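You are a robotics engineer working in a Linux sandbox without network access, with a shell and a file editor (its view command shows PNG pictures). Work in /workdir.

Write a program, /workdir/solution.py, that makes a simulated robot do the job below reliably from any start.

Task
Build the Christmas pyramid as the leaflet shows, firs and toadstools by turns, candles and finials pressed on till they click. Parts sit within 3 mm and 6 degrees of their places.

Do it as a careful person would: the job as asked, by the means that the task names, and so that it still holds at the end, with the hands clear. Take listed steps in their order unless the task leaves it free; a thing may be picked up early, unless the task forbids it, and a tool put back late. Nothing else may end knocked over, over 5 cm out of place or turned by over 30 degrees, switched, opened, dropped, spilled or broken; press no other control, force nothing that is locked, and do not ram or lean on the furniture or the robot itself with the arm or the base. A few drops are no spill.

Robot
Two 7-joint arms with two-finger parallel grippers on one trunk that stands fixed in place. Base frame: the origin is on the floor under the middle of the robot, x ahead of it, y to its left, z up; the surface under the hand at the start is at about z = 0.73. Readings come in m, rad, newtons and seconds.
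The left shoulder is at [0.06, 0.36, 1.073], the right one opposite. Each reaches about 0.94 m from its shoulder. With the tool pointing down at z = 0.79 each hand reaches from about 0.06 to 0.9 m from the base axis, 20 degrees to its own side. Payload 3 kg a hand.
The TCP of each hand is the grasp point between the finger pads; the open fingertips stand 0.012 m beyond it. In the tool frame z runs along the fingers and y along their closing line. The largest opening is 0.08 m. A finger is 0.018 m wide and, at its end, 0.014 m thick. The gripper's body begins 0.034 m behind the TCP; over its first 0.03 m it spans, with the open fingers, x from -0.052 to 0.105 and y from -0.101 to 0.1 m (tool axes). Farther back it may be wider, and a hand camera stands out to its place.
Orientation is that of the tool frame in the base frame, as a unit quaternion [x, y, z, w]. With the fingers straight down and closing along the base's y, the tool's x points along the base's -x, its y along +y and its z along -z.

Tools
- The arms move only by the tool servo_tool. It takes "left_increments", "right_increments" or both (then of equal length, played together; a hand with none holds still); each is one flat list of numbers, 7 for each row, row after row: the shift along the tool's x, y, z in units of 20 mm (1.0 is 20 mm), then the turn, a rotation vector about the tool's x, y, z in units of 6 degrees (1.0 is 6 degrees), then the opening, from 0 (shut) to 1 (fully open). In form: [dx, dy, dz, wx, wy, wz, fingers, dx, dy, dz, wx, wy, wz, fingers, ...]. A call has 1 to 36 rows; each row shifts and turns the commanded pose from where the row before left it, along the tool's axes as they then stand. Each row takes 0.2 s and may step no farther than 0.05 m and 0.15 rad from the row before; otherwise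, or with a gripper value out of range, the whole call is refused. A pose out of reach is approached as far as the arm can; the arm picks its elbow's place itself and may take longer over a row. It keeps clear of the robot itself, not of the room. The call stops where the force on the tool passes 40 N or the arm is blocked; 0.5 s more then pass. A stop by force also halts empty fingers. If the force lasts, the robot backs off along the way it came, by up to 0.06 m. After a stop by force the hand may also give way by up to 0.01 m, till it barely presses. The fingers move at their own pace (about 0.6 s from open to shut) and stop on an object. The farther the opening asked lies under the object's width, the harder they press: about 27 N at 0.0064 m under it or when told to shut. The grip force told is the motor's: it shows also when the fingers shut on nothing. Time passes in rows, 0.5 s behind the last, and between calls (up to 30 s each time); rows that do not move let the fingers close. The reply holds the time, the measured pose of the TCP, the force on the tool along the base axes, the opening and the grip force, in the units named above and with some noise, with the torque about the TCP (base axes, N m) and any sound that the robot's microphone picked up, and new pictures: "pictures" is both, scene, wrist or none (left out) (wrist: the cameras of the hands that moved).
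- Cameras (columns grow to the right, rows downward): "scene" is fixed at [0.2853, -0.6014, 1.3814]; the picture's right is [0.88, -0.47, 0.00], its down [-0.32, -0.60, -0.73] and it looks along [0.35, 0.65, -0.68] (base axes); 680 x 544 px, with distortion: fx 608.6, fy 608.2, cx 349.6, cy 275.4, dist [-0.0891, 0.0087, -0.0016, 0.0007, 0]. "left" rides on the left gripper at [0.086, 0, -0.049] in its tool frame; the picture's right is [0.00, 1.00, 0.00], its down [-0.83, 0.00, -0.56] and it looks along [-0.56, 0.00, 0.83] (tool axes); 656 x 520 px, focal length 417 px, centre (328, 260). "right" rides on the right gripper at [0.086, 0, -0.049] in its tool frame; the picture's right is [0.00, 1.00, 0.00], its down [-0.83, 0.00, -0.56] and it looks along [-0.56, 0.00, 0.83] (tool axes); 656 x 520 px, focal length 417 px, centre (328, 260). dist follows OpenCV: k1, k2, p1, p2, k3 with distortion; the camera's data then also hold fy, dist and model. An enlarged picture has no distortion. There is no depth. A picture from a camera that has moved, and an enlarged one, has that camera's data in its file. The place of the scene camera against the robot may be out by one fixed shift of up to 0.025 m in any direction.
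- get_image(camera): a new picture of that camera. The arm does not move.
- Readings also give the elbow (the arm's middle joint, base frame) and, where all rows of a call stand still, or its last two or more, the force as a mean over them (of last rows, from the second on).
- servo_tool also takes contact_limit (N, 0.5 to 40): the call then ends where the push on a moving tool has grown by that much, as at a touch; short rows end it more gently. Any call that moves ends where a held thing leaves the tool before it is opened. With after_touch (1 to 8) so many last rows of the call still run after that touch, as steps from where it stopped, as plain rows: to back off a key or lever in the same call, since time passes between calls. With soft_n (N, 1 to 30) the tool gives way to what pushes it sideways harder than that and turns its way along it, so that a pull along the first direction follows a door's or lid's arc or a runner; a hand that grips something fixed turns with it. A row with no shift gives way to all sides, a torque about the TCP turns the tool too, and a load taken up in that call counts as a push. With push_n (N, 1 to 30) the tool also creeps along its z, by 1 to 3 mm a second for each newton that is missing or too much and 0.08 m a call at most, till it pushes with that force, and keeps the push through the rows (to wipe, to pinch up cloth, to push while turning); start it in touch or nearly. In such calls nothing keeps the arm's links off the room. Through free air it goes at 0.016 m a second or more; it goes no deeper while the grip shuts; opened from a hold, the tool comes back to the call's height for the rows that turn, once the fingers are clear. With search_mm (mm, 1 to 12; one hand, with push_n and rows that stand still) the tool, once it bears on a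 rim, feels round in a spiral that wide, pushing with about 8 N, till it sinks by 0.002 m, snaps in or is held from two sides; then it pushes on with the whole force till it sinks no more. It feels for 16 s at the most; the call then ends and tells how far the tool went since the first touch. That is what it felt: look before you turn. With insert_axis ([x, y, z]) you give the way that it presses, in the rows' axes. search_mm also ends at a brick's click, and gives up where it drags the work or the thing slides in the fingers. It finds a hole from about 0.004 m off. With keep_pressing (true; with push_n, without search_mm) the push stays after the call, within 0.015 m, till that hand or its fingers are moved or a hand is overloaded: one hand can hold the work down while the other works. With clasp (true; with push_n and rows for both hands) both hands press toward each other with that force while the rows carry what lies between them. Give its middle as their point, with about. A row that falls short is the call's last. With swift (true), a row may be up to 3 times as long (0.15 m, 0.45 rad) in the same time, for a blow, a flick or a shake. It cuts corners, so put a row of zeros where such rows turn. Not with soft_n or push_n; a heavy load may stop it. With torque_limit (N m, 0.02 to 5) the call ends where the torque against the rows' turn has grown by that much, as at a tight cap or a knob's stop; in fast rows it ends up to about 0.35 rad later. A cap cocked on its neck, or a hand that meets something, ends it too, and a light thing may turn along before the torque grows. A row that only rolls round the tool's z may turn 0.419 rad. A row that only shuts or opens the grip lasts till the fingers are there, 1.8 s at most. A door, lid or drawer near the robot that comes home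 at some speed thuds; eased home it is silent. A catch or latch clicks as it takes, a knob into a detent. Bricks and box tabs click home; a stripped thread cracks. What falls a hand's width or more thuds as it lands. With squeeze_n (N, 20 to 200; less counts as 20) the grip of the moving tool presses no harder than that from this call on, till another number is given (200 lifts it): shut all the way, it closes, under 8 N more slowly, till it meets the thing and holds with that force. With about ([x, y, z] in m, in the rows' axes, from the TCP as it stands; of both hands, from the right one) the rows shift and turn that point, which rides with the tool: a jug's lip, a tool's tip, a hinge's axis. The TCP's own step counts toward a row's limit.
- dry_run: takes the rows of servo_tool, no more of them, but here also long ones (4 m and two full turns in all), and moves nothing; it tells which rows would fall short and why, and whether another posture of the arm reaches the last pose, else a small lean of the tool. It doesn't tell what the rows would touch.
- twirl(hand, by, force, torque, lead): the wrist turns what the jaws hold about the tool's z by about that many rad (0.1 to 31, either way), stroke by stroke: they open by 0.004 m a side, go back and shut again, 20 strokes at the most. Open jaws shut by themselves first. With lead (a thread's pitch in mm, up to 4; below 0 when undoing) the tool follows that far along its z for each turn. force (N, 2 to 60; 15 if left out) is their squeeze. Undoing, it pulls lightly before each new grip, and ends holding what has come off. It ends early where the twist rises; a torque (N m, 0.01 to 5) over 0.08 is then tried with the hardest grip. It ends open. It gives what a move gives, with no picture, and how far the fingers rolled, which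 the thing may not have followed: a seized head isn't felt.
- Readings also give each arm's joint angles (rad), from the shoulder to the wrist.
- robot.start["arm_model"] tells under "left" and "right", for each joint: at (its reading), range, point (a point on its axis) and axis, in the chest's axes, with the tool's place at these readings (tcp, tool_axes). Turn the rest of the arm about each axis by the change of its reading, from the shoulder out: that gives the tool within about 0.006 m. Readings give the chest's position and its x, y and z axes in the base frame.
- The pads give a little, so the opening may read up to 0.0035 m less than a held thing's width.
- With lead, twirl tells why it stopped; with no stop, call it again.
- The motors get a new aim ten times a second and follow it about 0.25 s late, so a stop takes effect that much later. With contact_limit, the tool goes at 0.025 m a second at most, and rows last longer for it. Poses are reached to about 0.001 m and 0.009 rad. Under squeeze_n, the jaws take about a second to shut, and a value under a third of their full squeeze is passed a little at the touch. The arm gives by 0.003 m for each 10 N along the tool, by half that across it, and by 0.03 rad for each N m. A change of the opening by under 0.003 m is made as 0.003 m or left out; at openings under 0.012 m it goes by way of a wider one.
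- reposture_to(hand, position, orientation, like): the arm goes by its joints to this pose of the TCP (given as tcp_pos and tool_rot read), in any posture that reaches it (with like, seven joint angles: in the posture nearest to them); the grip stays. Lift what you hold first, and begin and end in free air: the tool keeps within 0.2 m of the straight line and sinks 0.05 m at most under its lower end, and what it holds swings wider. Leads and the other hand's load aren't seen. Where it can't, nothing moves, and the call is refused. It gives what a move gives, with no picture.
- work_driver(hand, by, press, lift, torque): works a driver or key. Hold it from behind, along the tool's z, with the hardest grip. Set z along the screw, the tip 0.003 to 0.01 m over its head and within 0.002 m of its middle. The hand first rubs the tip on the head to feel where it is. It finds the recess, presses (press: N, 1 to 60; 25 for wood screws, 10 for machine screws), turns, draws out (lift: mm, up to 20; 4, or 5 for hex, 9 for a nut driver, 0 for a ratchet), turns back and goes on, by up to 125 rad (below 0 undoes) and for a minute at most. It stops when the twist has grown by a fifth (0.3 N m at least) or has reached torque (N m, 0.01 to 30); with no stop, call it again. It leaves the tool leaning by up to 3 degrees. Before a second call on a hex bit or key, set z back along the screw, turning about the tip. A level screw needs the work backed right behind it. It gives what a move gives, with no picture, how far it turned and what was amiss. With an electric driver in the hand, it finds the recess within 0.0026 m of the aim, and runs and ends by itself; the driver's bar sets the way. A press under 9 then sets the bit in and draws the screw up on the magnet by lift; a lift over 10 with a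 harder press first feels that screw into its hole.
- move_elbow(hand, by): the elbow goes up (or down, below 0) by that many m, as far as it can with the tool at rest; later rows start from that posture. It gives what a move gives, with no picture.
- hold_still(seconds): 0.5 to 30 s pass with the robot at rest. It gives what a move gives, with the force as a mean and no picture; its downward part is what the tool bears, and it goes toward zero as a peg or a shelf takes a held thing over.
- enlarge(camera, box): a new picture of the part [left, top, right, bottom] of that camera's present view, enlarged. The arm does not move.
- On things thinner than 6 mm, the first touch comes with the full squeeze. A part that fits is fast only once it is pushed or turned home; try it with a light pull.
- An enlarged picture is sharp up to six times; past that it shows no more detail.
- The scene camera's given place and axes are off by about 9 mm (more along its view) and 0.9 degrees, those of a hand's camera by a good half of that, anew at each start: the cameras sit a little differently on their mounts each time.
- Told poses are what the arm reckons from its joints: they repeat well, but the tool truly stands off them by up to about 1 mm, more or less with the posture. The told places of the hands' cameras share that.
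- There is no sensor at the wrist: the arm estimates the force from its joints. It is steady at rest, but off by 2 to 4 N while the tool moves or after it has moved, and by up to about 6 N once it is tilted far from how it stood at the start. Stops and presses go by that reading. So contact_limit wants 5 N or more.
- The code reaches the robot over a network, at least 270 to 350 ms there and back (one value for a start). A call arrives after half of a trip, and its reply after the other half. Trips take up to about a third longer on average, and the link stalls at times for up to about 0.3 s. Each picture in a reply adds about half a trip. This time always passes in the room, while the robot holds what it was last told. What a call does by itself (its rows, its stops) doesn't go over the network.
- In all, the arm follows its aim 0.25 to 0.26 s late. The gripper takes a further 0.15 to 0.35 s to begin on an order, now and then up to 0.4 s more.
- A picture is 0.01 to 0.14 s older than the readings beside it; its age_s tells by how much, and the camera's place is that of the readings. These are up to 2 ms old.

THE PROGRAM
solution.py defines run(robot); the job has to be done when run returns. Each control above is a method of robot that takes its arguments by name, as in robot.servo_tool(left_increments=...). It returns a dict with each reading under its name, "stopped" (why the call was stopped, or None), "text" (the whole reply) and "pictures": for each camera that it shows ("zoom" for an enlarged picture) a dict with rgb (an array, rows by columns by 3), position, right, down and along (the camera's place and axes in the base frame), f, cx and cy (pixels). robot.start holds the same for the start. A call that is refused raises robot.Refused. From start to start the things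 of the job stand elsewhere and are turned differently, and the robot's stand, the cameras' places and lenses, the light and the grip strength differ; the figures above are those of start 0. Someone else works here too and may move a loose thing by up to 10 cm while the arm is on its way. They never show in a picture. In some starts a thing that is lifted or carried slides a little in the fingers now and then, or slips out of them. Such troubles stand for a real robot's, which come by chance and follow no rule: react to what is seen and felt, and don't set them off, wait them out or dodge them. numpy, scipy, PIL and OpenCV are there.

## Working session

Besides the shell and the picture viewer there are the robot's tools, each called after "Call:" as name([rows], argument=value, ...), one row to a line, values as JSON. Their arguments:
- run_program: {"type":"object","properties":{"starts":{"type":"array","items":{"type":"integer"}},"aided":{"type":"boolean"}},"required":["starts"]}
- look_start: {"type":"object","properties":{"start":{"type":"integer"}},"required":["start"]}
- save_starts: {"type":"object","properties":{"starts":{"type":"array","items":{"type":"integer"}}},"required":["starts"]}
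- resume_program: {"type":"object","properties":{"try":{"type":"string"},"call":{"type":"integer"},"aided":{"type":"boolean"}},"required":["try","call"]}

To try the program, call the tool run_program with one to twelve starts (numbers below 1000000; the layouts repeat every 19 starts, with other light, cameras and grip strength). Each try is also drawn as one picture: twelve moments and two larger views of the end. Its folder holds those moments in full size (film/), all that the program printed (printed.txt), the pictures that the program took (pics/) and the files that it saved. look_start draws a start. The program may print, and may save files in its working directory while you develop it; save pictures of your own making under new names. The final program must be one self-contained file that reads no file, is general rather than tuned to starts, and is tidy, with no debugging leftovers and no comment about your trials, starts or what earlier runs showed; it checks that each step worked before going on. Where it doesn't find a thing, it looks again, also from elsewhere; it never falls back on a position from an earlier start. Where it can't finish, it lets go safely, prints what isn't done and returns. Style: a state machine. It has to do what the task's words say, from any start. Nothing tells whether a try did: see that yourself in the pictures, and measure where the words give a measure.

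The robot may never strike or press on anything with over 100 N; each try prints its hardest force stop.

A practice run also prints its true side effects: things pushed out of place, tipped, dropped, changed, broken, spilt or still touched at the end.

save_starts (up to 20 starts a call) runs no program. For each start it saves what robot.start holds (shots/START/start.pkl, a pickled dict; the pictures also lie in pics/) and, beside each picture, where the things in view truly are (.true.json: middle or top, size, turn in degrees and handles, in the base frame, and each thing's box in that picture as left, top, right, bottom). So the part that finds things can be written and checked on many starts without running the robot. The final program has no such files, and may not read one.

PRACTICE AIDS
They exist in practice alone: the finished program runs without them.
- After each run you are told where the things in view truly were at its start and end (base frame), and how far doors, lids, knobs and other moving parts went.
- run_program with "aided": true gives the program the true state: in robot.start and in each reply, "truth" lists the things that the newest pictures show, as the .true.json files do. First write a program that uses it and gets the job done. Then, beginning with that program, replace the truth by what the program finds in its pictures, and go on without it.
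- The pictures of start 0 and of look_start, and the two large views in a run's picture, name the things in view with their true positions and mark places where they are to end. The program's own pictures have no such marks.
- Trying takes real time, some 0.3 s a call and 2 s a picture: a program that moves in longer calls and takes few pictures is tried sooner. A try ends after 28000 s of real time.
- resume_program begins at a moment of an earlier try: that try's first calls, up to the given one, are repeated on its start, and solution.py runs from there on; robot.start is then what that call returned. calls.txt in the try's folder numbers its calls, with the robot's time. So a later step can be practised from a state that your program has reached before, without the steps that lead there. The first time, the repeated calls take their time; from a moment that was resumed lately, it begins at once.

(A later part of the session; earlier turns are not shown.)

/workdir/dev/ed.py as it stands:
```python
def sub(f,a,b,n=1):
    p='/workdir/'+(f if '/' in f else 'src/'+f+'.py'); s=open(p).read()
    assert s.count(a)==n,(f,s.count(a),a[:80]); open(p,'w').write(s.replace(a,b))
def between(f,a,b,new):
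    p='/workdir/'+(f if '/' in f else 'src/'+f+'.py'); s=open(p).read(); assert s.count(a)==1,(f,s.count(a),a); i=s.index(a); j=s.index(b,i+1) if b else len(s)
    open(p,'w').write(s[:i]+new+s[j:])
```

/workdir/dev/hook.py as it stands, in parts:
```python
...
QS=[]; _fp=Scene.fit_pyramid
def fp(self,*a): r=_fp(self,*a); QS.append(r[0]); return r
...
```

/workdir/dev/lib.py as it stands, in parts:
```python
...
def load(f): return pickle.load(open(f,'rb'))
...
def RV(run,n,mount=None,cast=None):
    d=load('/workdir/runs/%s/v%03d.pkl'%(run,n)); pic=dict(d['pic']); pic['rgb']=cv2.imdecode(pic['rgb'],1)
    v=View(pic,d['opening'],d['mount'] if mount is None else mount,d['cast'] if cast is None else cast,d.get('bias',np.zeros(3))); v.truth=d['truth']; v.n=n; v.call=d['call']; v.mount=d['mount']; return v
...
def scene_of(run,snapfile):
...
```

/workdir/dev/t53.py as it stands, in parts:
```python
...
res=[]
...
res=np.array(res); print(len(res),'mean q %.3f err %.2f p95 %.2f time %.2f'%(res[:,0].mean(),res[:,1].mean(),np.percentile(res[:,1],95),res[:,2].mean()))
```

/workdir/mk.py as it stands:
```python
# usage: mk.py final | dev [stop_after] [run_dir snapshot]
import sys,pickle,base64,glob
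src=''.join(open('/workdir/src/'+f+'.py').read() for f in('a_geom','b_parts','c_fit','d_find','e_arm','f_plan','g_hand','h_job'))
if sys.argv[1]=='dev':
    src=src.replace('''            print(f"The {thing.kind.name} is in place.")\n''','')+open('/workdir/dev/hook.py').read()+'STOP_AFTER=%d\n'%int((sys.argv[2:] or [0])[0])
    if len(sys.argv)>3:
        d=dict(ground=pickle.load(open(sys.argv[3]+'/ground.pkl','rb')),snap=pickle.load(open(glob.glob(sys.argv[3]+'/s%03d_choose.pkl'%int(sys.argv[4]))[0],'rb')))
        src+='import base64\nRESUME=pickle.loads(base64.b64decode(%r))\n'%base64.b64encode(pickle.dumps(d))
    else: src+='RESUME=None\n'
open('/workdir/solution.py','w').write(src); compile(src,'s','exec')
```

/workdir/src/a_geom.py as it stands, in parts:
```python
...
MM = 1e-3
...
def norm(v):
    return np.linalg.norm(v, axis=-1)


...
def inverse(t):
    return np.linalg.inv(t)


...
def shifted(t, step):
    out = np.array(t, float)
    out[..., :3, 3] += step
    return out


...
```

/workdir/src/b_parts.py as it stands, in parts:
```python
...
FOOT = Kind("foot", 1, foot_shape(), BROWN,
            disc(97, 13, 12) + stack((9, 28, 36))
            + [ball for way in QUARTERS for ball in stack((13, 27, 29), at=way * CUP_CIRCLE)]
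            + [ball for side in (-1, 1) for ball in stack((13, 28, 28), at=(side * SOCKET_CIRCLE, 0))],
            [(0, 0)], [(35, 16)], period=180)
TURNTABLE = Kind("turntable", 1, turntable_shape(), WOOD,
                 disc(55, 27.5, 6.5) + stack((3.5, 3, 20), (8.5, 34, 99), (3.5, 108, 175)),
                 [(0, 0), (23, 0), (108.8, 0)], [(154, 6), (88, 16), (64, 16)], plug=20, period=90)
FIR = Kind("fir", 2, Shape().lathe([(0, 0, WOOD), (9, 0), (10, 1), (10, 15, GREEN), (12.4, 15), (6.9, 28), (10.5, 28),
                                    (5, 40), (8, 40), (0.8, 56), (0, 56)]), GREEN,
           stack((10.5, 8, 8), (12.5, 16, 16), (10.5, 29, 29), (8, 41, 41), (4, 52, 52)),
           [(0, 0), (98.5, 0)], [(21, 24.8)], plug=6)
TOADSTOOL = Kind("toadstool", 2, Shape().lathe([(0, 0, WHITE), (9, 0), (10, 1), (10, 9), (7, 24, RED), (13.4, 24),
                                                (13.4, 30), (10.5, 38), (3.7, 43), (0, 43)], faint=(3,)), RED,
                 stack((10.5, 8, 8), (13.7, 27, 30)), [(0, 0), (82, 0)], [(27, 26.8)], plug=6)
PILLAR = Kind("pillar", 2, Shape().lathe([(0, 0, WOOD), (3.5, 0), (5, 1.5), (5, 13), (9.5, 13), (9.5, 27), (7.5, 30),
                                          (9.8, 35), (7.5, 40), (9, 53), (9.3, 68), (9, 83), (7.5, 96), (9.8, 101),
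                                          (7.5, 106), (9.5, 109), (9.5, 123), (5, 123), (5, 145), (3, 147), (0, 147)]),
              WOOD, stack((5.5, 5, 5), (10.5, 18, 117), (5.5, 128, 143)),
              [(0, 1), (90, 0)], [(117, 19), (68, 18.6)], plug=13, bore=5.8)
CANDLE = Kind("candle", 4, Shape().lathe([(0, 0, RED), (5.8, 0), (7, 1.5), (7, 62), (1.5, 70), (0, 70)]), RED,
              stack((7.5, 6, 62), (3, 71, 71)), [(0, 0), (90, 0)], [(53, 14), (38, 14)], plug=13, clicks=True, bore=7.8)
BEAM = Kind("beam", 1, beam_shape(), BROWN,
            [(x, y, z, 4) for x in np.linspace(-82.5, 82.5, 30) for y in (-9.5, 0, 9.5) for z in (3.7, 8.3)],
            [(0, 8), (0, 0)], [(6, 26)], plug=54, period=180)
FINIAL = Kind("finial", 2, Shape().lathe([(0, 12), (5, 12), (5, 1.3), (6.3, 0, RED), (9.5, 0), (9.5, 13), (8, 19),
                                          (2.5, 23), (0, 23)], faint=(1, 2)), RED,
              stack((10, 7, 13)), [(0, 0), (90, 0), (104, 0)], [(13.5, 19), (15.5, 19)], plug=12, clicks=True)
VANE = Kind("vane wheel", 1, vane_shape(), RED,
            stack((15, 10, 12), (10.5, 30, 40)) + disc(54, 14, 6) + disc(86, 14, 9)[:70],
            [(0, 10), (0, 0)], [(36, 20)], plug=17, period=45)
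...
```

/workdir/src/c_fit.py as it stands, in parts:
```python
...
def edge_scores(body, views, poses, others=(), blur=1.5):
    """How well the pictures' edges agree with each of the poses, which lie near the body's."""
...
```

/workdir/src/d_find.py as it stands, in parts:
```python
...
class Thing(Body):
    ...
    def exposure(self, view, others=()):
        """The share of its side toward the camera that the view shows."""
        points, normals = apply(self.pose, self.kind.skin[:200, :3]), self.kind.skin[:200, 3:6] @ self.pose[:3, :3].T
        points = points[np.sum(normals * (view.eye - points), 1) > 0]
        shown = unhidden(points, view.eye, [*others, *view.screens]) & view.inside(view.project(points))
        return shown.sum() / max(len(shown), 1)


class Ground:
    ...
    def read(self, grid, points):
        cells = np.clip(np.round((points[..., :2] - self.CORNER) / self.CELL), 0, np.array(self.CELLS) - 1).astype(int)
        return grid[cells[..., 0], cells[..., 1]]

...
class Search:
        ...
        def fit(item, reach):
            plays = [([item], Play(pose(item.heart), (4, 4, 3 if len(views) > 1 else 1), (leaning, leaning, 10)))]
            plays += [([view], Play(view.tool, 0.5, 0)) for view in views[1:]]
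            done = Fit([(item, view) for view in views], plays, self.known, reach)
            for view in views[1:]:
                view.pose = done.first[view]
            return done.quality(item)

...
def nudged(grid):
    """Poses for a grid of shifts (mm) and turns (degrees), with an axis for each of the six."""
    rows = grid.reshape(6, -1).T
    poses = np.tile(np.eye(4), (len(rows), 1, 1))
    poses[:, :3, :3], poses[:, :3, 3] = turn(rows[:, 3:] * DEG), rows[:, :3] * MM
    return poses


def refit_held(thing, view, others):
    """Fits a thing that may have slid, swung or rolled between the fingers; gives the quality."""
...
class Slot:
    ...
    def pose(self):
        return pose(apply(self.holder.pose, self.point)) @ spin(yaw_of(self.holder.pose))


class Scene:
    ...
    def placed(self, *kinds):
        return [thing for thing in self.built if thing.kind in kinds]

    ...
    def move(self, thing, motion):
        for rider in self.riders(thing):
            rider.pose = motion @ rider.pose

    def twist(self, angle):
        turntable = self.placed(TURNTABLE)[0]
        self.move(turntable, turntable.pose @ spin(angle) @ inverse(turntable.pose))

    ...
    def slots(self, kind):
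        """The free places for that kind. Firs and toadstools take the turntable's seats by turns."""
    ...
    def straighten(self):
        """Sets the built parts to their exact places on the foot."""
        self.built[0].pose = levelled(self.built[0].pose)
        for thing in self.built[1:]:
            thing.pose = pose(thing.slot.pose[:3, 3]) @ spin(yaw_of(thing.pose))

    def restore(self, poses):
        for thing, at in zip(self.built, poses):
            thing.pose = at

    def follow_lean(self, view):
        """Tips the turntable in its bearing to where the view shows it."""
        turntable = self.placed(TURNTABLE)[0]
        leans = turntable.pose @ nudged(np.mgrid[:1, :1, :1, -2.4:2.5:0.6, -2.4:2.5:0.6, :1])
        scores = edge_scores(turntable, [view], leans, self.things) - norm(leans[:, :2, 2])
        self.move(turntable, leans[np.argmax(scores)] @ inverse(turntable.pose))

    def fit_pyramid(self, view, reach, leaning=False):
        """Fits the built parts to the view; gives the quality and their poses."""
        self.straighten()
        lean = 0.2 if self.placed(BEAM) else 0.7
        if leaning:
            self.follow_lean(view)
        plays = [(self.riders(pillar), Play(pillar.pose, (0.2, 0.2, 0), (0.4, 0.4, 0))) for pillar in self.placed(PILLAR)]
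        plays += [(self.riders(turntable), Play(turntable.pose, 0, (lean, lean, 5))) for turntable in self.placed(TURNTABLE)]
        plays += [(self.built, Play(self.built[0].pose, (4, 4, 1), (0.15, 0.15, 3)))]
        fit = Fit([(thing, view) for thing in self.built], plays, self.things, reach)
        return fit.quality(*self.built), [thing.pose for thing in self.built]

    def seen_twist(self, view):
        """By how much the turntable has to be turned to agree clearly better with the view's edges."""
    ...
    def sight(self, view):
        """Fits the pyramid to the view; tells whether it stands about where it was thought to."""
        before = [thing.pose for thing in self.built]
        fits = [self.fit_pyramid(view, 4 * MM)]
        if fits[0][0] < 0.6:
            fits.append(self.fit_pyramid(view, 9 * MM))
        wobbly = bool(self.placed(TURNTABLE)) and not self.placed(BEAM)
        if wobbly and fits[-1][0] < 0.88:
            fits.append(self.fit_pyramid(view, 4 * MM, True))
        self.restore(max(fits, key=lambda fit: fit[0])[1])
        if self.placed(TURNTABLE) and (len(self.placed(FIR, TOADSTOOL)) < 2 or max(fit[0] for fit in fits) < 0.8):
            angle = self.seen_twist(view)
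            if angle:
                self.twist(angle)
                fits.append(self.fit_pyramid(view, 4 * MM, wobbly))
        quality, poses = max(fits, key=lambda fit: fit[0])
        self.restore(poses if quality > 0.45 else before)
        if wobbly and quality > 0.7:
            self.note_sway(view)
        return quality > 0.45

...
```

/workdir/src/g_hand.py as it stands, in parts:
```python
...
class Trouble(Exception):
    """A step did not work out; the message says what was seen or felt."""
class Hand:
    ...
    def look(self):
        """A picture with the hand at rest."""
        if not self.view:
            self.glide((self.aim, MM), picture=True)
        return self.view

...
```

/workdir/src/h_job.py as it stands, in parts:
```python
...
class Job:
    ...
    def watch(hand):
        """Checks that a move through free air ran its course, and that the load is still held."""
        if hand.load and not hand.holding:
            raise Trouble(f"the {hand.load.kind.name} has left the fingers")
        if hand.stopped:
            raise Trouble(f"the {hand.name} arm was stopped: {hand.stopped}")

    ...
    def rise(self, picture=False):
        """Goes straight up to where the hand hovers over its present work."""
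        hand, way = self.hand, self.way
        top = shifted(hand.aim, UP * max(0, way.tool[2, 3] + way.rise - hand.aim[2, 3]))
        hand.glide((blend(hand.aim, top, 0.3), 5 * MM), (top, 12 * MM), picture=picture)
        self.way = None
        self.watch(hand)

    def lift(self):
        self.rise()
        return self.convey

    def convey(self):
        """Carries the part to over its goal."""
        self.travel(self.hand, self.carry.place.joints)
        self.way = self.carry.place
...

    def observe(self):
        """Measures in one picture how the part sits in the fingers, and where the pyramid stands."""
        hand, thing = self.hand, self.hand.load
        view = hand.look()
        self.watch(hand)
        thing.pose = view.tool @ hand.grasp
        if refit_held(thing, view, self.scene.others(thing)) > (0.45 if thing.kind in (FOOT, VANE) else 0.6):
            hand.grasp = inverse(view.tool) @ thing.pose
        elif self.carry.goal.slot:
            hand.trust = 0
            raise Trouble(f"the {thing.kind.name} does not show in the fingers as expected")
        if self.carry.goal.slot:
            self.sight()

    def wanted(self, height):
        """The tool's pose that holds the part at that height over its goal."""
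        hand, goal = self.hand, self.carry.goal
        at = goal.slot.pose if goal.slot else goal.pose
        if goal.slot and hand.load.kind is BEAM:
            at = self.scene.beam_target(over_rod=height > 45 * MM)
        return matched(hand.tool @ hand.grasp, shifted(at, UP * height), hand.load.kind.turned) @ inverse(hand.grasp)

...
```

View /workdir/view/a.png

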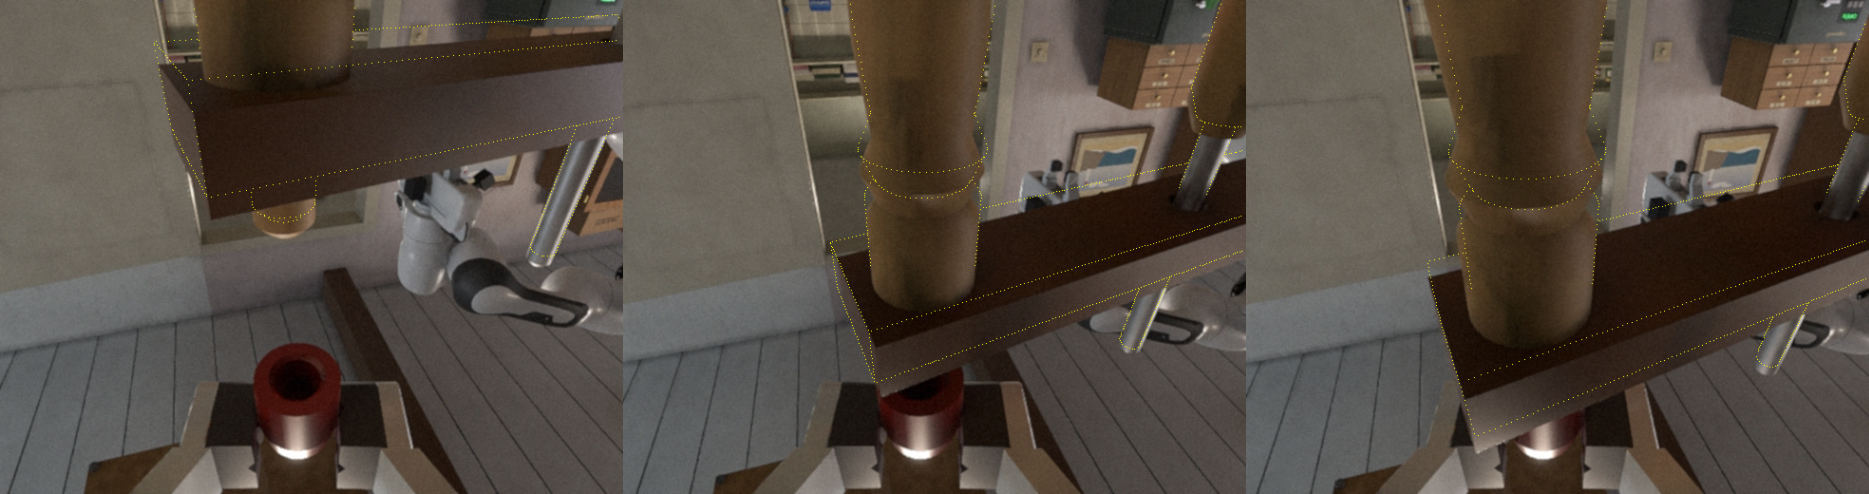

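```bash
cd /workdir && export OMP_NUM_THREADS=1 OPENBLAS_NUM_THREADS=1 && python3 - <<'E'
exec(open('dev/ed.py').read())
sub('d_find','''    def fit_pyramid(self, view, reach, leaning=False):
        """Fits the built parts to the view; gives the quality and their poses."""
        self.straighten()
        lean = 0.2 if self.placed(BEAM) else 0.7
        if leaning:
            self.follow_lean(view)
''','''    def follow_shift(self, view):
        """Shifts the whole pyramid to where the view shows it."""
        steps = nudged(np.mgrid[-6:7:1.5, -6:7:1.5, -4:5, :1, :1, :1])
        scores = sum(edge_scores(thing, [view], steps @ thing.pose, self.things, 2.5)
                     for thing in self.placed(FOOT, PILLAR, CANDLE, BEAM))
        self.move(self.built[0], steps[np.argmax(scores - norm(steps[:, :3, 3]))])

    def fit_pyramid(self, view, start, reach=4 * MM, follow=None):
        """Fits the built parts to the view from the start poses on; gives the quality and their poses."""
        self.restore(start)
        self.straighten()
        lean = 0.2 if self.placed(BEAM) else 0.7
        if follow:
            follow(view)
''')
between('d_find','''        before = [thing.pose for thing in self.built]
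''','''        self.restore(poses if quality''','''        before, wobbly = [thing.pose for thing in self.built], bool(self.placed(TURNTABLE)) and not self.placed(BEAM)
        quality, poses = self.fit_pyramid(view, before)

        def attempt(*details):
            return max((quality, poses), self.fit_pyramid(view, *details), key=lambda fit: fit[0])

        if quality < 0.75:
            quality, poses = attempt(before, 3 * MM, self.follow_shift)
        if quality < 0.6:
            quality, poses = attempt(before, 9 * MM)
        if wobbly and quality < 0.88:
            quality, poses = attempt(poses, 4 * MM, self.follow_lean)
        if self.placed(TURNTABLE) and (len(self.placed(FIR, TOADSTOOL)) < 2 or quality < 0.8):
            self.restore(poses)
            angle = self.seen_twist(view)
            if angle:
                self.twist(angle)
                quality, poses = attempt([thing.pose for thing in self.built], 4 * MM, wobbly and self.follow_lean)
''')
between('h_job','''    def observe(self):
''','''    def wanted(''','''    def check_grasp(self):
        """Measures in a picture how the part sits in the fingers; tells whether it shows there, unless it is hidden."""
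        hand, thing = self.hand, self.hand.load
        view, others = hand.look(), self.scene.others(thing)
        thing.pose = view.tool @ hand.grasp
        if thing.exposure(view, others) < 0.5 * thing.exposure(view):
            return True
        shown = refit_held(thing, view, others) > (0.45 if thing.kind in (FOOT, VANE) else 0.6)
        if shown:
            hand.grasp = inverse(view.tool) @ thing.pose
        return shown

    def observe(self):
        """Measures in one picture how the part sits in the fingers, and where the pyramid stands."""
        shown = self.check_grasp()
        self.watch(self.hand)
        if self.carry.goal.slot and not shown:
            self.hand.trust = 0
            raise Trouble(f"the {self.hand.load.kind.name} does not show in the fingers as expected")
        if self.carry.goal.slot:
            self.sight()

''')
sub('h_job','''            self.rise()
        return self.choose

    def inspect''','''            self.rise()
        if hand.load:
            self.check_grasp()
        return self.choose

    def inspect''')
E
sed -n '/def sight/,/def note_sway/p' src/d_find.py; cat dev/t53.py
```

```text
    def sight(self, view):
        """Fits the pyramid to the view; tells whether it stands about where it was thought to."""
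        before, wobbly = [thing.pose for thing in self.built], bool(self.placed(TURNTABLE)) and not self.placed(BEAM)
        quality, poses = self.fit_pyramid(view, before)

        def attempt(*details):
            return max((quality, poses), self.fit_pyramid(view, *details), key=lambda fit: fit[0])

        if quality < 0.75:
            quality, poses = attempt(before, 3 * MM, self.follow_shift)
        if quality < 0.6:
            quality, poses = attempt(before, 9 * MM)
        if wobbly and quality < 0.88:
            quality, poses = attempt(poses, 4 * MM, self.follow_lean)
        if self.placed(TURNTABLE) and (len(self.placed(FIR, TOADSTOOL)) < 2 or quality < 0.8):
            self.restore(poses)
            angle = self.seen_twist(view)
            if angle:
                self.twist(angle)
                quality, poses = attempt([thing.pose for thing in self.built], 4 * MM, wobbly and self.follow_lean)
        self.restore(poses if quality > 0.45 else before)
        if wobbly and quality > 0.7:
            self.note_sway(view)
        return quality > 0.45

    def note_sway(self, view):
exec(open('/workdir/dev/lib.py').read())
import os
res=[]
for r in sys.argv[1:]:
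  for f in sorted(glob.glob('/workdir/runs/%s/s*_check.pkl'%r)+glob.glob('/workdir/runs/%s/s*_insert.pkl'%r)):
    sc,S=scene_of(r,os.path.basename(f)[:-4])
    if not sc.placed(TURNTABLE) or sc.placed(BEAM): continue
    v=RV(r,S['view']); t0=time.time(); QS=[]
    fp=sc.fit_pyramid
    def f2(*a):
        x=fp(*a); QS.append(x[0]); return x
    sc.fit_pyramid=f2
    sc.sight(v); tt=sc.placed(TURNTABLE)[0]; tr=[x for x in v.truth if 'turntable' in x['name']][0]; ft=[x for x in v.truth if 'foot' in x['name']][0]
    e=(apply(tt.pose,TURNTABLE.middle)-sc.built[0].pose[:3,3]-(np.array(tr['centre'])-ft['centre']))[:2]*1e3
    res.append((max(QS),norm(e),time.time()-t0))
    if max(QS)<0.75 or norm(e)>2: print(r,os.path.basename(f),len(sc.built),'q',np.round(np.array(QS)*100),'lean',tt.pose[:2,2]*178,'true tilt',tr['tilt'],'err',e)
res=np.array(res); print(len(res),'mean q %.3f err %.2f p95 %.2f time %.2f'%(res[:,0].mean(),res[:,1].mean(),np.percentile(res[:,1],95),res[:,2].mean()))
```

```bash
cd /workdir && export OMP_NUM_THREADS=1 OPENBLAS_NUM_THREADS=1 && (python3 dev/t53.py 019_start57 019_start63 022_start204 022_start211 018_start49 > /tmp/a0.txt &) ; cat > dev/t73.py <<'E'
exec(open('/workdir/dev/lib.py').read())
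rng=np.random.default_rng(0); res=[]
for run,call,ns,w in load('/tmp/fin_cases.pkl'):
    if run<'018' or not ns: continue
    sc,S=scene_of(run,'s%03d_aim'%call); j,m,c,g,l,w_,jw=S['hands'][S['hand']]; v=RV(run,ns[0]); sc.things[l].pose=v.tool@g
    p0=[t.pose for t in sc.built]; QS=[]; fp=sc.fit_pyramid
    def f2(*a):
        x=fp(*a); QS.append(x[0]); return x
    sc.fit_pyramid=f2; sc.sight(v); q0=max(QS); ref=np.array([s.pose[:3,3] for s in sc.slots(FINIAL)])
    k=np.argmin(norm(ref-v.tool[:3,3])); out=[]
    for _ in range(2):
        sc.restore(p0); d=rng.uniform(-3,3,3)*MM; v.pose=shifted(v.pose,d); QS.clear(); sc.sight(v)
        e=norm(sc.slots(FINIAL)[k].pose[:3,3]-d-ref[k])*1e3; v.pose=shifted(v.pose,-d); out.append((round(max(QS),2),round(e,1))); res.append(e)
    if q0<0.85 or max(o[1] for o in out)>1: print(run,w,'q %.2f'%q0,np.array(out).ravel())
print(len(res),np.percentile(res,[50,90,100]))
E
python3 dev/t73.py; sleep 20; cat /tmp/a0.txt
```

```text
018_start48 75 up q 0.91 [0.9 0.1 0.8 2.5]
018_start49 75 up q 0.91 [0.9 0.1 0.9 1.6]
018_start49 75 up q 0.91 [0.9 3.  0.8 1.9]
019_start57 90 low q 0.98 [0.8 1.6 1.  0. ]
019_start63 75 up q 0.83 [0.8 0.1 0.9 0.2]
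019_start67 90 up q 0.94 [0.8 0.1 0.9 1.4]
019_start72 90 low q 0.96 [1.  0.  0.8 2.6]
019_start73 75 up q 0.90 [0.8 2.1 0.9 0.4]
022_start204 90 up q 0.94 [0.9 0.  0.9 1.3]
64 [0.1 1.5 3. ]
113 mean q 0.886 err 0.63 p95 1.26 time 0.41
```

```bash
cd /workdir && export OMP_NUM_THREADS=1 OPENBLAS_NUM_THREADS=1 && python3 - <<'E'
exec(open('dev/ed.py').read())
sub('d_find','''        if quality < 0.75:
            quality, poses = attempt(before, 3''','''        if quality < (0.75 if wobbly else 0.93):
            quality, poses = attempt(before, 3''')
E
python3 dev/t73.py; rm -rf runs/00* runs/010* runs/011*; python3 mk.py dev
```

```text
019_start63 75 up q 0.83 [0.8 0.1 0.9 0.2]
019_start67 90 up q 0.94 [0.9 0.4 0.9 1.4]
019_start73 75 up q 0.90 [0.8 0.1 0.9 2. ]
022_start204 90 up q 0.94 [0.9 0.  0.9 1.5]
64 [0.  0.2 2. ]
```

Call:
run_program(starts=[199,196,202,203,209,210], aided=true)

```text
start 199: the program ran to its end; ended at 676 s after 263 calls; force stops 0; side effects: none; picture: runs/023_start199/film.png
truly, at the start (base frame, m): pyramid foot middle [0.717, 0.103, 0.752], turned -88.0 degrees; pyramid turntable middle [0.767, 0.374, 0.829], turned -90.0 degrees; little fir middle [0.648, 0.501, 0.758], turned -122.0 degrees; toadstool middle [0.67, 0.335, 0.761], turned -90.0 degrees; little fir middle [0.67, 0.385, 0.768], turned -90.0 degrees; toadstool middle [0.619, 0.197, 0.743], turned 11.0 degrees; cross beam middle [0.605, 0.36, 0.754], turned -90.0 degrees; turned pillar middle [0.659, -0.057, 0.814], turned -87.0 degrees; turned pillar middle [0.594, -0.06, 0.814], turned -87.0 degrees; vane wheel middle [0.759, -0.161, 0.774], turned -87.0 degrees; red finial middle [0.599, -0.16, 0.749], turned 119.0 degrees; red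 finial middle [0.58, -0.335, 0.739], turned -120.0 degrees; pyramid candle middle [0.643, -0.113, 0.775], turned -87.0 degrees; pyramid candle middle [0.646, -0.157, 0.775], turned -87.0 degrees; pyramid candle middle [0.649, -0.2, 0.775], turned -87.0 degrees; pyramid candle middle [0.651, -0.244, 0.775], turned -87.0 degrees
truly, at the end (base frame, m): pyramid foot middle [0.731, 0.091, 0.752], turned 170.0 degrees; pyramid turntable middle [0.731, 0.091, 0.843], turned -14.0 degrees; little fir middle [0.761, 0.109, 0.81], turned -137.0 degrees; toadstool middle [0.749, 0.061, 0.803], turned 165.0 degrees; little fir middle [0.701, 0.073, 0.81], turned 60.0 degrees; toadstool middle [0.714, 0.121, 0.803], turned 117.0 degrees; cross beam middle [0.731, 0.091, 0.884], turned -10.0 degrees; turned pillar middle [0.802, 0.079, 0.829], turned -71.0 degrees; turned pillar middle [0.66, 0.103, 0.829], turned -71.0 degrees; vane wheel middle [0.731, 0.091, 0.94], turned -57.0 degrees; red finial middle [0.802, 0.079, 0.902], turned 84.0 degrees; red finial middle [0.661, 0.103, 0.902], turned 174.0 degrees; pyramid candle middle [0.687, 0.153, 0.791], turned -105.0 degrees; pyramid candle middle [0.793, 0.135, 0.791], turned -110.0 degrees; pyramid candle middle [0.775, 0.029, 0.791], turned -101.0 degrees; pyramid candle middle [0.669, 0.047, 0.791], turned -71.0 degrees
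approach: the foot lies 31 mm and 3 degrees off
The pyramid is built.
sim 676 real 973 cpu 152 calls 263 views 94

start 196: the program ran to its end; ended at 717 s after 275 calls; force stops 0; side effects: none; picture: runs/023_start196/film.png
truly, at the start (base frame, m): pyramid foot middle [0.759, 0.187, 0.752], turned -87.0 degrees; pyramid turntable middle [0.824, 0.395, 0.829], turned 84.0 degrees; little fir middle [0.706, 0.609, 0.758], turned 11.0 degrees; toadstool middle [0.737, 0.436, 0.761], turned -91.0 degrees; little fir middle [0.737, 0.486, 0.768], turned -91.0 degrees; toadstool middle [0.736, 0.386, 0.761], turned -91.0 degrees; cross beam middle [0.672, 0.462, 0.754], turned -91.0 degrees; turned pillar middle [0.71, 0.035, 0.814], turned -90.0 degrees; turned pillar middle [0.645, 0.035, 0.814], turned -90.0 degrees; vane wheel middle [0.803, -0.075, 0.774], turned -90.0 degrees; red finial middle [0.628, -0.007, 0.749], turned -39.0 degrees; red finial middle [0.641, -0.19, 0.739], turned 96.0 degrees; pyramid candle middle [0.691, -0.02, 0.775], turned -90.0 degrees; pyramid candle middle [0.691, -0.064, 0.775], turned -90.0 degrees; pyramid candle middle [0.691, -0.108, 0.775], turned -90.0 degrees; pyramid candle middle [0.691, -0.152, 0.775], turned -90.0 degrees
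truly, at the end (base frame, m): pyramid foot middle [0.691, 0.181, 0.752], turned -10.0 degrees; pyramid turntable middle [0.691, 0.181, 0.843], turned -37.0 degrees; little fir middle [0.686, 0.215, 0.81], turned -4.0 degrees; toadstool middle [0.725, 0.186, 0.803], turned -137.0 degrees; little fir middle [0.696, 0.146, 0.81], turned 116.0 degrees; toadstool middle [0.656, 0.176, 0.803], turned -73.0 degrees; cross beam middle [0.69, 0.181, 0.884], turned -10.0 degrees; turned pillar middle [0.762, 0.168, 0.829], turned -104.0 degrees; turned pillar middle [0.62, 0.193, 0.829], turned -57.0 degrees; vane wheel middle [0.691, 0.181, 0.94], turned -105.0 degrees; red finial middle [0.62, 0.193, 0.902], turned 174.0 degrees; red finial middle [0.762, 0.168, 0.902], turned -96.0 degrees; pyramid candle middle [0.647, 0.243, 0.791], turned -105.0 degrees; pyramid candle middle [0.753, 0.225, 0.791], turned -120.0 degrees; pyramid candle middle [0.735, 0.118, 0.791], turned -32.0 degrees; pyramid candle middle [0.628, 0.136, 0.791], turned -61.0 degrees
approach: the toadstool lies 80 mm and 81 degrees off
approach: the beam lies 2 mm and 8 degrees off
The pyramid is built.
sim 717 real 1009 cpu 172 calls 275 views 99

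start 202: the program ran to its end; ended at 673 s after 261 calls; force stops 0; side effects: none; picture: runs/023_start202/film.png
truly, at the start (base frame, m): pyramid foot middle [0.723, 0.121, 0.752], turned -87.0 degrees; pyramid turntable middle [0.82, 0.405, 0.829], turned 95.0 degrees; little fir middle [0.746, 0.499, 0.758], turned 177.0 degrees; toadstool middle [0.72, 0.293, 0.761], turned -176.0 degrees; little fir middle [0.67, 0.385, 0.768], turned -90.0 degrees; toadstool middle [0.789, 0.254, 0.761], turned 157.0 degrees; cross beam middle [0.608, 0.375, 0.754], turned 93.0 degrees; turned pillar middle [0.656, -0.058, 0.814], turned -92.0 degrees; turned pillar middle [0.591, -0.056, 0.814], turned -92.0 degrees; vane wheel middle [0.746, -0.171, 0.774], turned -92.0 degrees; red finial middle [0.597, -0.106, 0.749], turned -88.0 degrees; red finial middle [0.578, -0.322, 0.739], turned -40.0 degrees; pyramid candle middle [0.636, -0.113, 0.775], turned -92.0 degrees; pyramid candle middle [0.635, -0.157, 0.775], turned -92.0 degrees; pyramid candle middle [0.634, -0.201, 0.775], turned -92.0 degrees; pyramid candle middle [0.632, -0.245, 0.775], turned -92.0 degrees
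truly, at the end (base frame, m): pyramid foot middle [0.64, 0.09, 0.752], turned -10.0 degrees; pyramid turntable middle [0.64, 0.09, 0.843], turned 107.0 degrees; little fir middle [0.624, 0.06, 0.81], turned -155.0 degrees; toadstool middle [0.67, 0.074, 0.804], turned 79.0 degrees; little fir middle [0.656, 0.121, 0.81], turned -107.0 degrees; toadstool middle [0.609, 0.107, 0.803], turned -114.0 degrees; cross beam middle [0.64, 0.091, 0.884], turned 170.0 degrees; turned pillar middle [0.711, 0.078, 0.828], turned -91.0 degrees; turned pillar middle [0.569, 0.103, 0.828], turned -89.0 degrees; vane wheel middle [0.639, 0.09, 0.94], turned -77.0 degrees; red finial middle [0.711, 0.078, 0.902], turned -16.0 degrees; red finial middle [0.569, 0.103, 0.902], turned 180.0 degrees; pyramid candle middle [0.596, 0.153, 0.791], turned -42.0 degrees; pyramid candle middle [0.703, 0.134, 0.791], turned -122.0 degrees; pyramid candle middle [0.684, 0.028, 0.791], turned -18.0 degrees; pyramid candle middle [0.577, 0.047, 0.791], turned -62.0 degrees
The pyramid is built.
sim 673 real 946 cpu 159 calls 261 views 92

start 203: the program ran to its end; ended at 820 s after 308 calls; force stops 0; side effects: none; picture: runs/023_start203/film.png
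truly, at the start (base frame, m): pyramid foot middle [0.737, 0.055, 0.752], turned -91.0 degrees; pyramid turntable middle [0.796, 0.239, 0.829], turned 76.0 degrees; little fir middle [0.658, 0.482, 0.739], turned 141.0 degrees; toadstool middle [0.653, 0.286, 0.761], turned -92.0 degrees; little fir middle [0.646, 0.358, 0.768], turned -148.0 degrees; toadstool middle [0.703, 0.252, 0.761], turned -69.0 degrees; cross beam middle [0.545, 0.2, 0.742], turned -65.0 degrees; turned pillar middle [0.687, -0.117, 0.814], turned -94.0 degrees; turned pillar middle [0.622, -0.112, 0.814], turned -94.0 degrees; vane wheel middle [0.771, -0.234, 0.774], turned -94.0 degrees; red finial middle [0.634, -0.166, 0.749], turned 12.0 degrees; red finial middle [0.608, -0.321, 0.749], turned -29.0 degrees; pyramid candle middle [0.664, -0.17, 0.775], turned -94.0 degrees; pyramid candle middle [0.66, -0.214, 0.775], turned -94.0 degrees; pyramid candle middle [0.657, -0.258, 0.775], turned -94.0 degrees; pyramid candle middle [0.654, -0.302, 0.775], turned -94.0 degrees
truly, at the end (base frame, m): pyramid foot middle [0.682, 0.035, 0.752], turned -15.0 degrees; pyramid turntable middle [0.682, 0.034, 0.843], turned -128.0 degrees; little fir middle [0.678, 0.069, 0.81], turned 48.0 degrees; toadstool middle [0.717, 0.038, 0.803], turned -144.0 degrees; little fir middle [0.687, 0.0, 0.81], turned 54.0 degrees; toadstool middle [0.648, 0.03, 0.804], turned 51.0 degrees; cross beam middle [0.683, 0.035, 0.884], turned 165.0 degrees; turned pillar middle [0.752, 0.016, 0.828], turned -94.0 degrees; turned pillar middle [0.613, 0.054, 0.828], turned -109.0 degrees; vane wheel middle [0.683, 0.034, 0.94], turned -80.0 degrees; red finial middle [0.613, 0.054, 0.902], turned 155.0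 degrees; red finial middle [0.752, 0.016, 0.902], turned -87.0 degrees; pyramid candle middle [0.644, 0.101, 0.791], turned -35.0 degrees; pyramid candle middle [0.749, 0.073, 0.791], turned -124.0 degrees; pyramid candle middle [0.616, -0.003, 0.791], turned -53.0 degrees; pyramid candle middle [0.72, -0.031, 0.791], turned -35.0 degrees
lift: the turntable has left the fingers
The pyramid is built.
sim 819 real 1093 cpu 189 calls 308 views 110

start 209: the program ran to its end; ended at 694 s after 271 calls; force stops 0; side effects: none; picture: runs/023_start209/film.png
truly, at the start (base frame, m): pyramid foot middle [0.605, 0.054, 0.752], turned 105.0 degrees; pyramid turntable middle [0.72, 0.29, 0.829], turned -90.0 degrees; little fir middle [0.626, 0.451, 0.758], turned 28.0 degrees; toadstool middle [0.62, 0.285, 0.761], turned -90.0 degrees; little fir middle [0.62, 0.335, 0.768], turned -90.0 degrees; toadstool middle [0.62, 0.235, 0.761], turned -90.0 degrees; cross beam middle [0.535, 0.275, 0.754], turned -80.0 degrees; turned pillar middle [0.61, -0.115, 0.814], turned -90.0 degrees; turned pillar middle [0.545, -0.115, 0.814], turned -90.0 degrees; vane wheel middle [0.703, -0.225, 0.774], turned -90.0 degrees; red finial middle [0.53, -0.206, 0.749], turned 11.0 degrees; red finial middle [0.557, -0.348, 0.739], turned 114.0 degrees; pyramid candle middle [0.591, -0.17, 0.775], turned -90.0 degrees; pyramid candle middle [0.591, -0.214, 0.775], turned -90.0 degrees; pyramid candle middle [0.591, -0.258, 0.775], turned -90.0 degrees; pyramid candle middle [0.591, -0.302, 0.775], turned -90.0 degrees
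truly, at the end (base frame, m): pyramid foot middle [0.588, 0.032, 0.752], turned 171.0 degrees; pyramid turntable middle [0.588, 0.032, 0.843], turned -64.0 degrees; little fir middle [0.576, 0.0, 0.81], turned 146.0 degrees; toadstool middle [0.555, 0.043, 0.803], turned 42.0 degrees; little fir middle [0.599, 0.065, 0.81], turned -79.0 degrees; toadstool middle [0.62, 0.021, 0.804], turned -170.0 degrees; cross beam middle [0.588, 0.032, 0.884], turned -9.0 degrees; turned pillar middle [0.659, 0.021, 0.829], turned -60.0 degrees; turned pillar middle [0.517, 0.043, 0.829], turned -90.0 degrees; vane wheel middle [0.588, 0.032, 0.94], turned -60.0 degrees; red finial middle [0.517, 0.043, 0.902], turned -110.0 degrees; red finial middle [0.66, 0.021, 0.902], turned -117.0 degrees; pyramid candle middle [0.65, 0.078, 0.791], turned -134.0 degrees; pyramid candle middle [0.543, 0.094, 0.791], turned -43.0 degrees; pyramid candle middle [0.633, -0.029, 0.791], turned -17.0 degrees; pyramid candle middle [0.526, -0.013, 0.791], turned -61.0 degrees
approach: the toadstool lies 56 mm and 0 degrees off
The pyramid is built.
sim 694 real 1001 cpu 165 calls 271 views 100

start 210: the program ran to its end; ended at 696 s after 269 calls; force stops 0; side effects: none; picture: runs/023_start210/film.png
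truly, at the start (base frame, m): pyramid foot middle [0.807, 0.058, 0.752], turned 95.0 degrees; pyramid turntable middle [0.866, 0.306, 0.829], turned 149.0 degrees; little fir middle [0.723, 0.491, 0.74], turned 146.0 degrees; toadstool middle [0.72, 0.285, 0.761], turned -90.0 degrees; little fir middle [0.72, 0.335, 0.768], turned -90.0 degrees; toadstool middle [0.864, 0.197, 0.761], turned -137.0 degrees; cross beam middle [0.633, 0.25, 0.753], turned 99.0 degrees; turned pillar middle [0.71, -0.115, 0.814], turned -90.0 degrees; turned pillar middle [0.645, -0.115, 0.814], turned -90.0 degrees; vane wheel middle [0.803, -0.225, 0.774], turned -90.0 degrees; red finial middle [0.624, -0.23, 0.749], turned -175.0 degrees; red finial middle [0.655, -0.347, 0.739], turned 172.0 degrees; pyramid candle middle [0.691, -0.17, 0.775], turned -90.0 degrees; pyramid candle middle [0.691, -0.214, 0.775], turned -90.0 degrees; pyramid candle middle [0.691, -0.258, 0.775], turned -90.0 degrees; pyramid candle middle [0.691, -0.302, 0.775], turned -90.0 degrees
truly, at the end (base frame, m): pyramid foot middle [0.694, 0.034, 0.752], turned -14.0 degrees; pyramid turntable middle [0.695, 0.034, 0.843], turned -26.0 degrees; little fir middle [0.683, 0.066, 0.81], turned 52.0 degrees; toadstool middle [0.662, 0.022, 0.803], turned 15.0 degrees; little fir middle [0.706, 0.001, 0.81], turned 111.0 degrees; toadstool middle [0.728, 0.045, 0.803], turned 109.0 degrees; cross beam middle [0.694, 0.034, 0.884], turned 166.0 degrees; turned pillar middle [0.764, 0.016, 0.828], turned -90.0 degrees; turned pillar middle [0.625, 0.051, 0.828], turned -90.0 degrees; vane wheel middle [0.695, 0.033, 0.94], turned -75.0 degrees; red finial middle [0.625, 0.051, 0.902], turned 111.0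 degrees; red finial middle [0.764, 0.016, 0.902], turned 146.0 degrees; pyramid candle middle [0.655, 0.099, 0.791], turned -46.0 degrees; pyramid candle middle [0.734, -0.032, 0.791], turned 121.0 degrees; pyramid candle middle [0.76, 0.073, 0.791], turned -150.0 degrees; pyramid candle middle [0.629, -0.005, 0.791], turned -61.0 degrees
approach: the beam lies 6 mm and 3 degrees off
The pyramid is built.
sim 696 real 985 cpu 150 calls 269 views 97
```

```bash
cd /workdir && tail -3 solution.py | cut -c1-120 && grep -n "^STOP_AFTER\|^RESUME" solution.py; for r in runs/023_*; do echo $r; grep -h "TROUBLE\|REFUSED\|FEEL\|^TAMP" $r/log.txt | cut -c1-140; done
```

```text
    print('sim %.0f real %.0f cpu %.0f calls %d views %d '%(j.robot.t,time.time()-t0,time.process_time(),j.robot.n,NV[0]
STOP_AFTER=0
RESUME=None
2531:STOP_AFTER=0
2532:RESUME=None
runs/023_start196
  TROUBLE the toadstool lies 80 mm and 81 degrees off
  TROUBLE the beam lies 2 mm and 8 degrees off
runs/023_start199
  TROUBLE the foot lies 31 mm and 3 degrees off
runs/023_start202
runs/023_start203
  TROUBLE the turntable has left the fingers
runs/023_start209
  TROUBLE the toadstool lies 56 mm and 0 degrees off
TAMP t=564 call 224 view 85
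TAMP t=632 call 249 view 93
runs/023_start210
  TROUBLE the beam lies 6 mm and 3 degrees off
TAMP t=640 call 247 view 90
```

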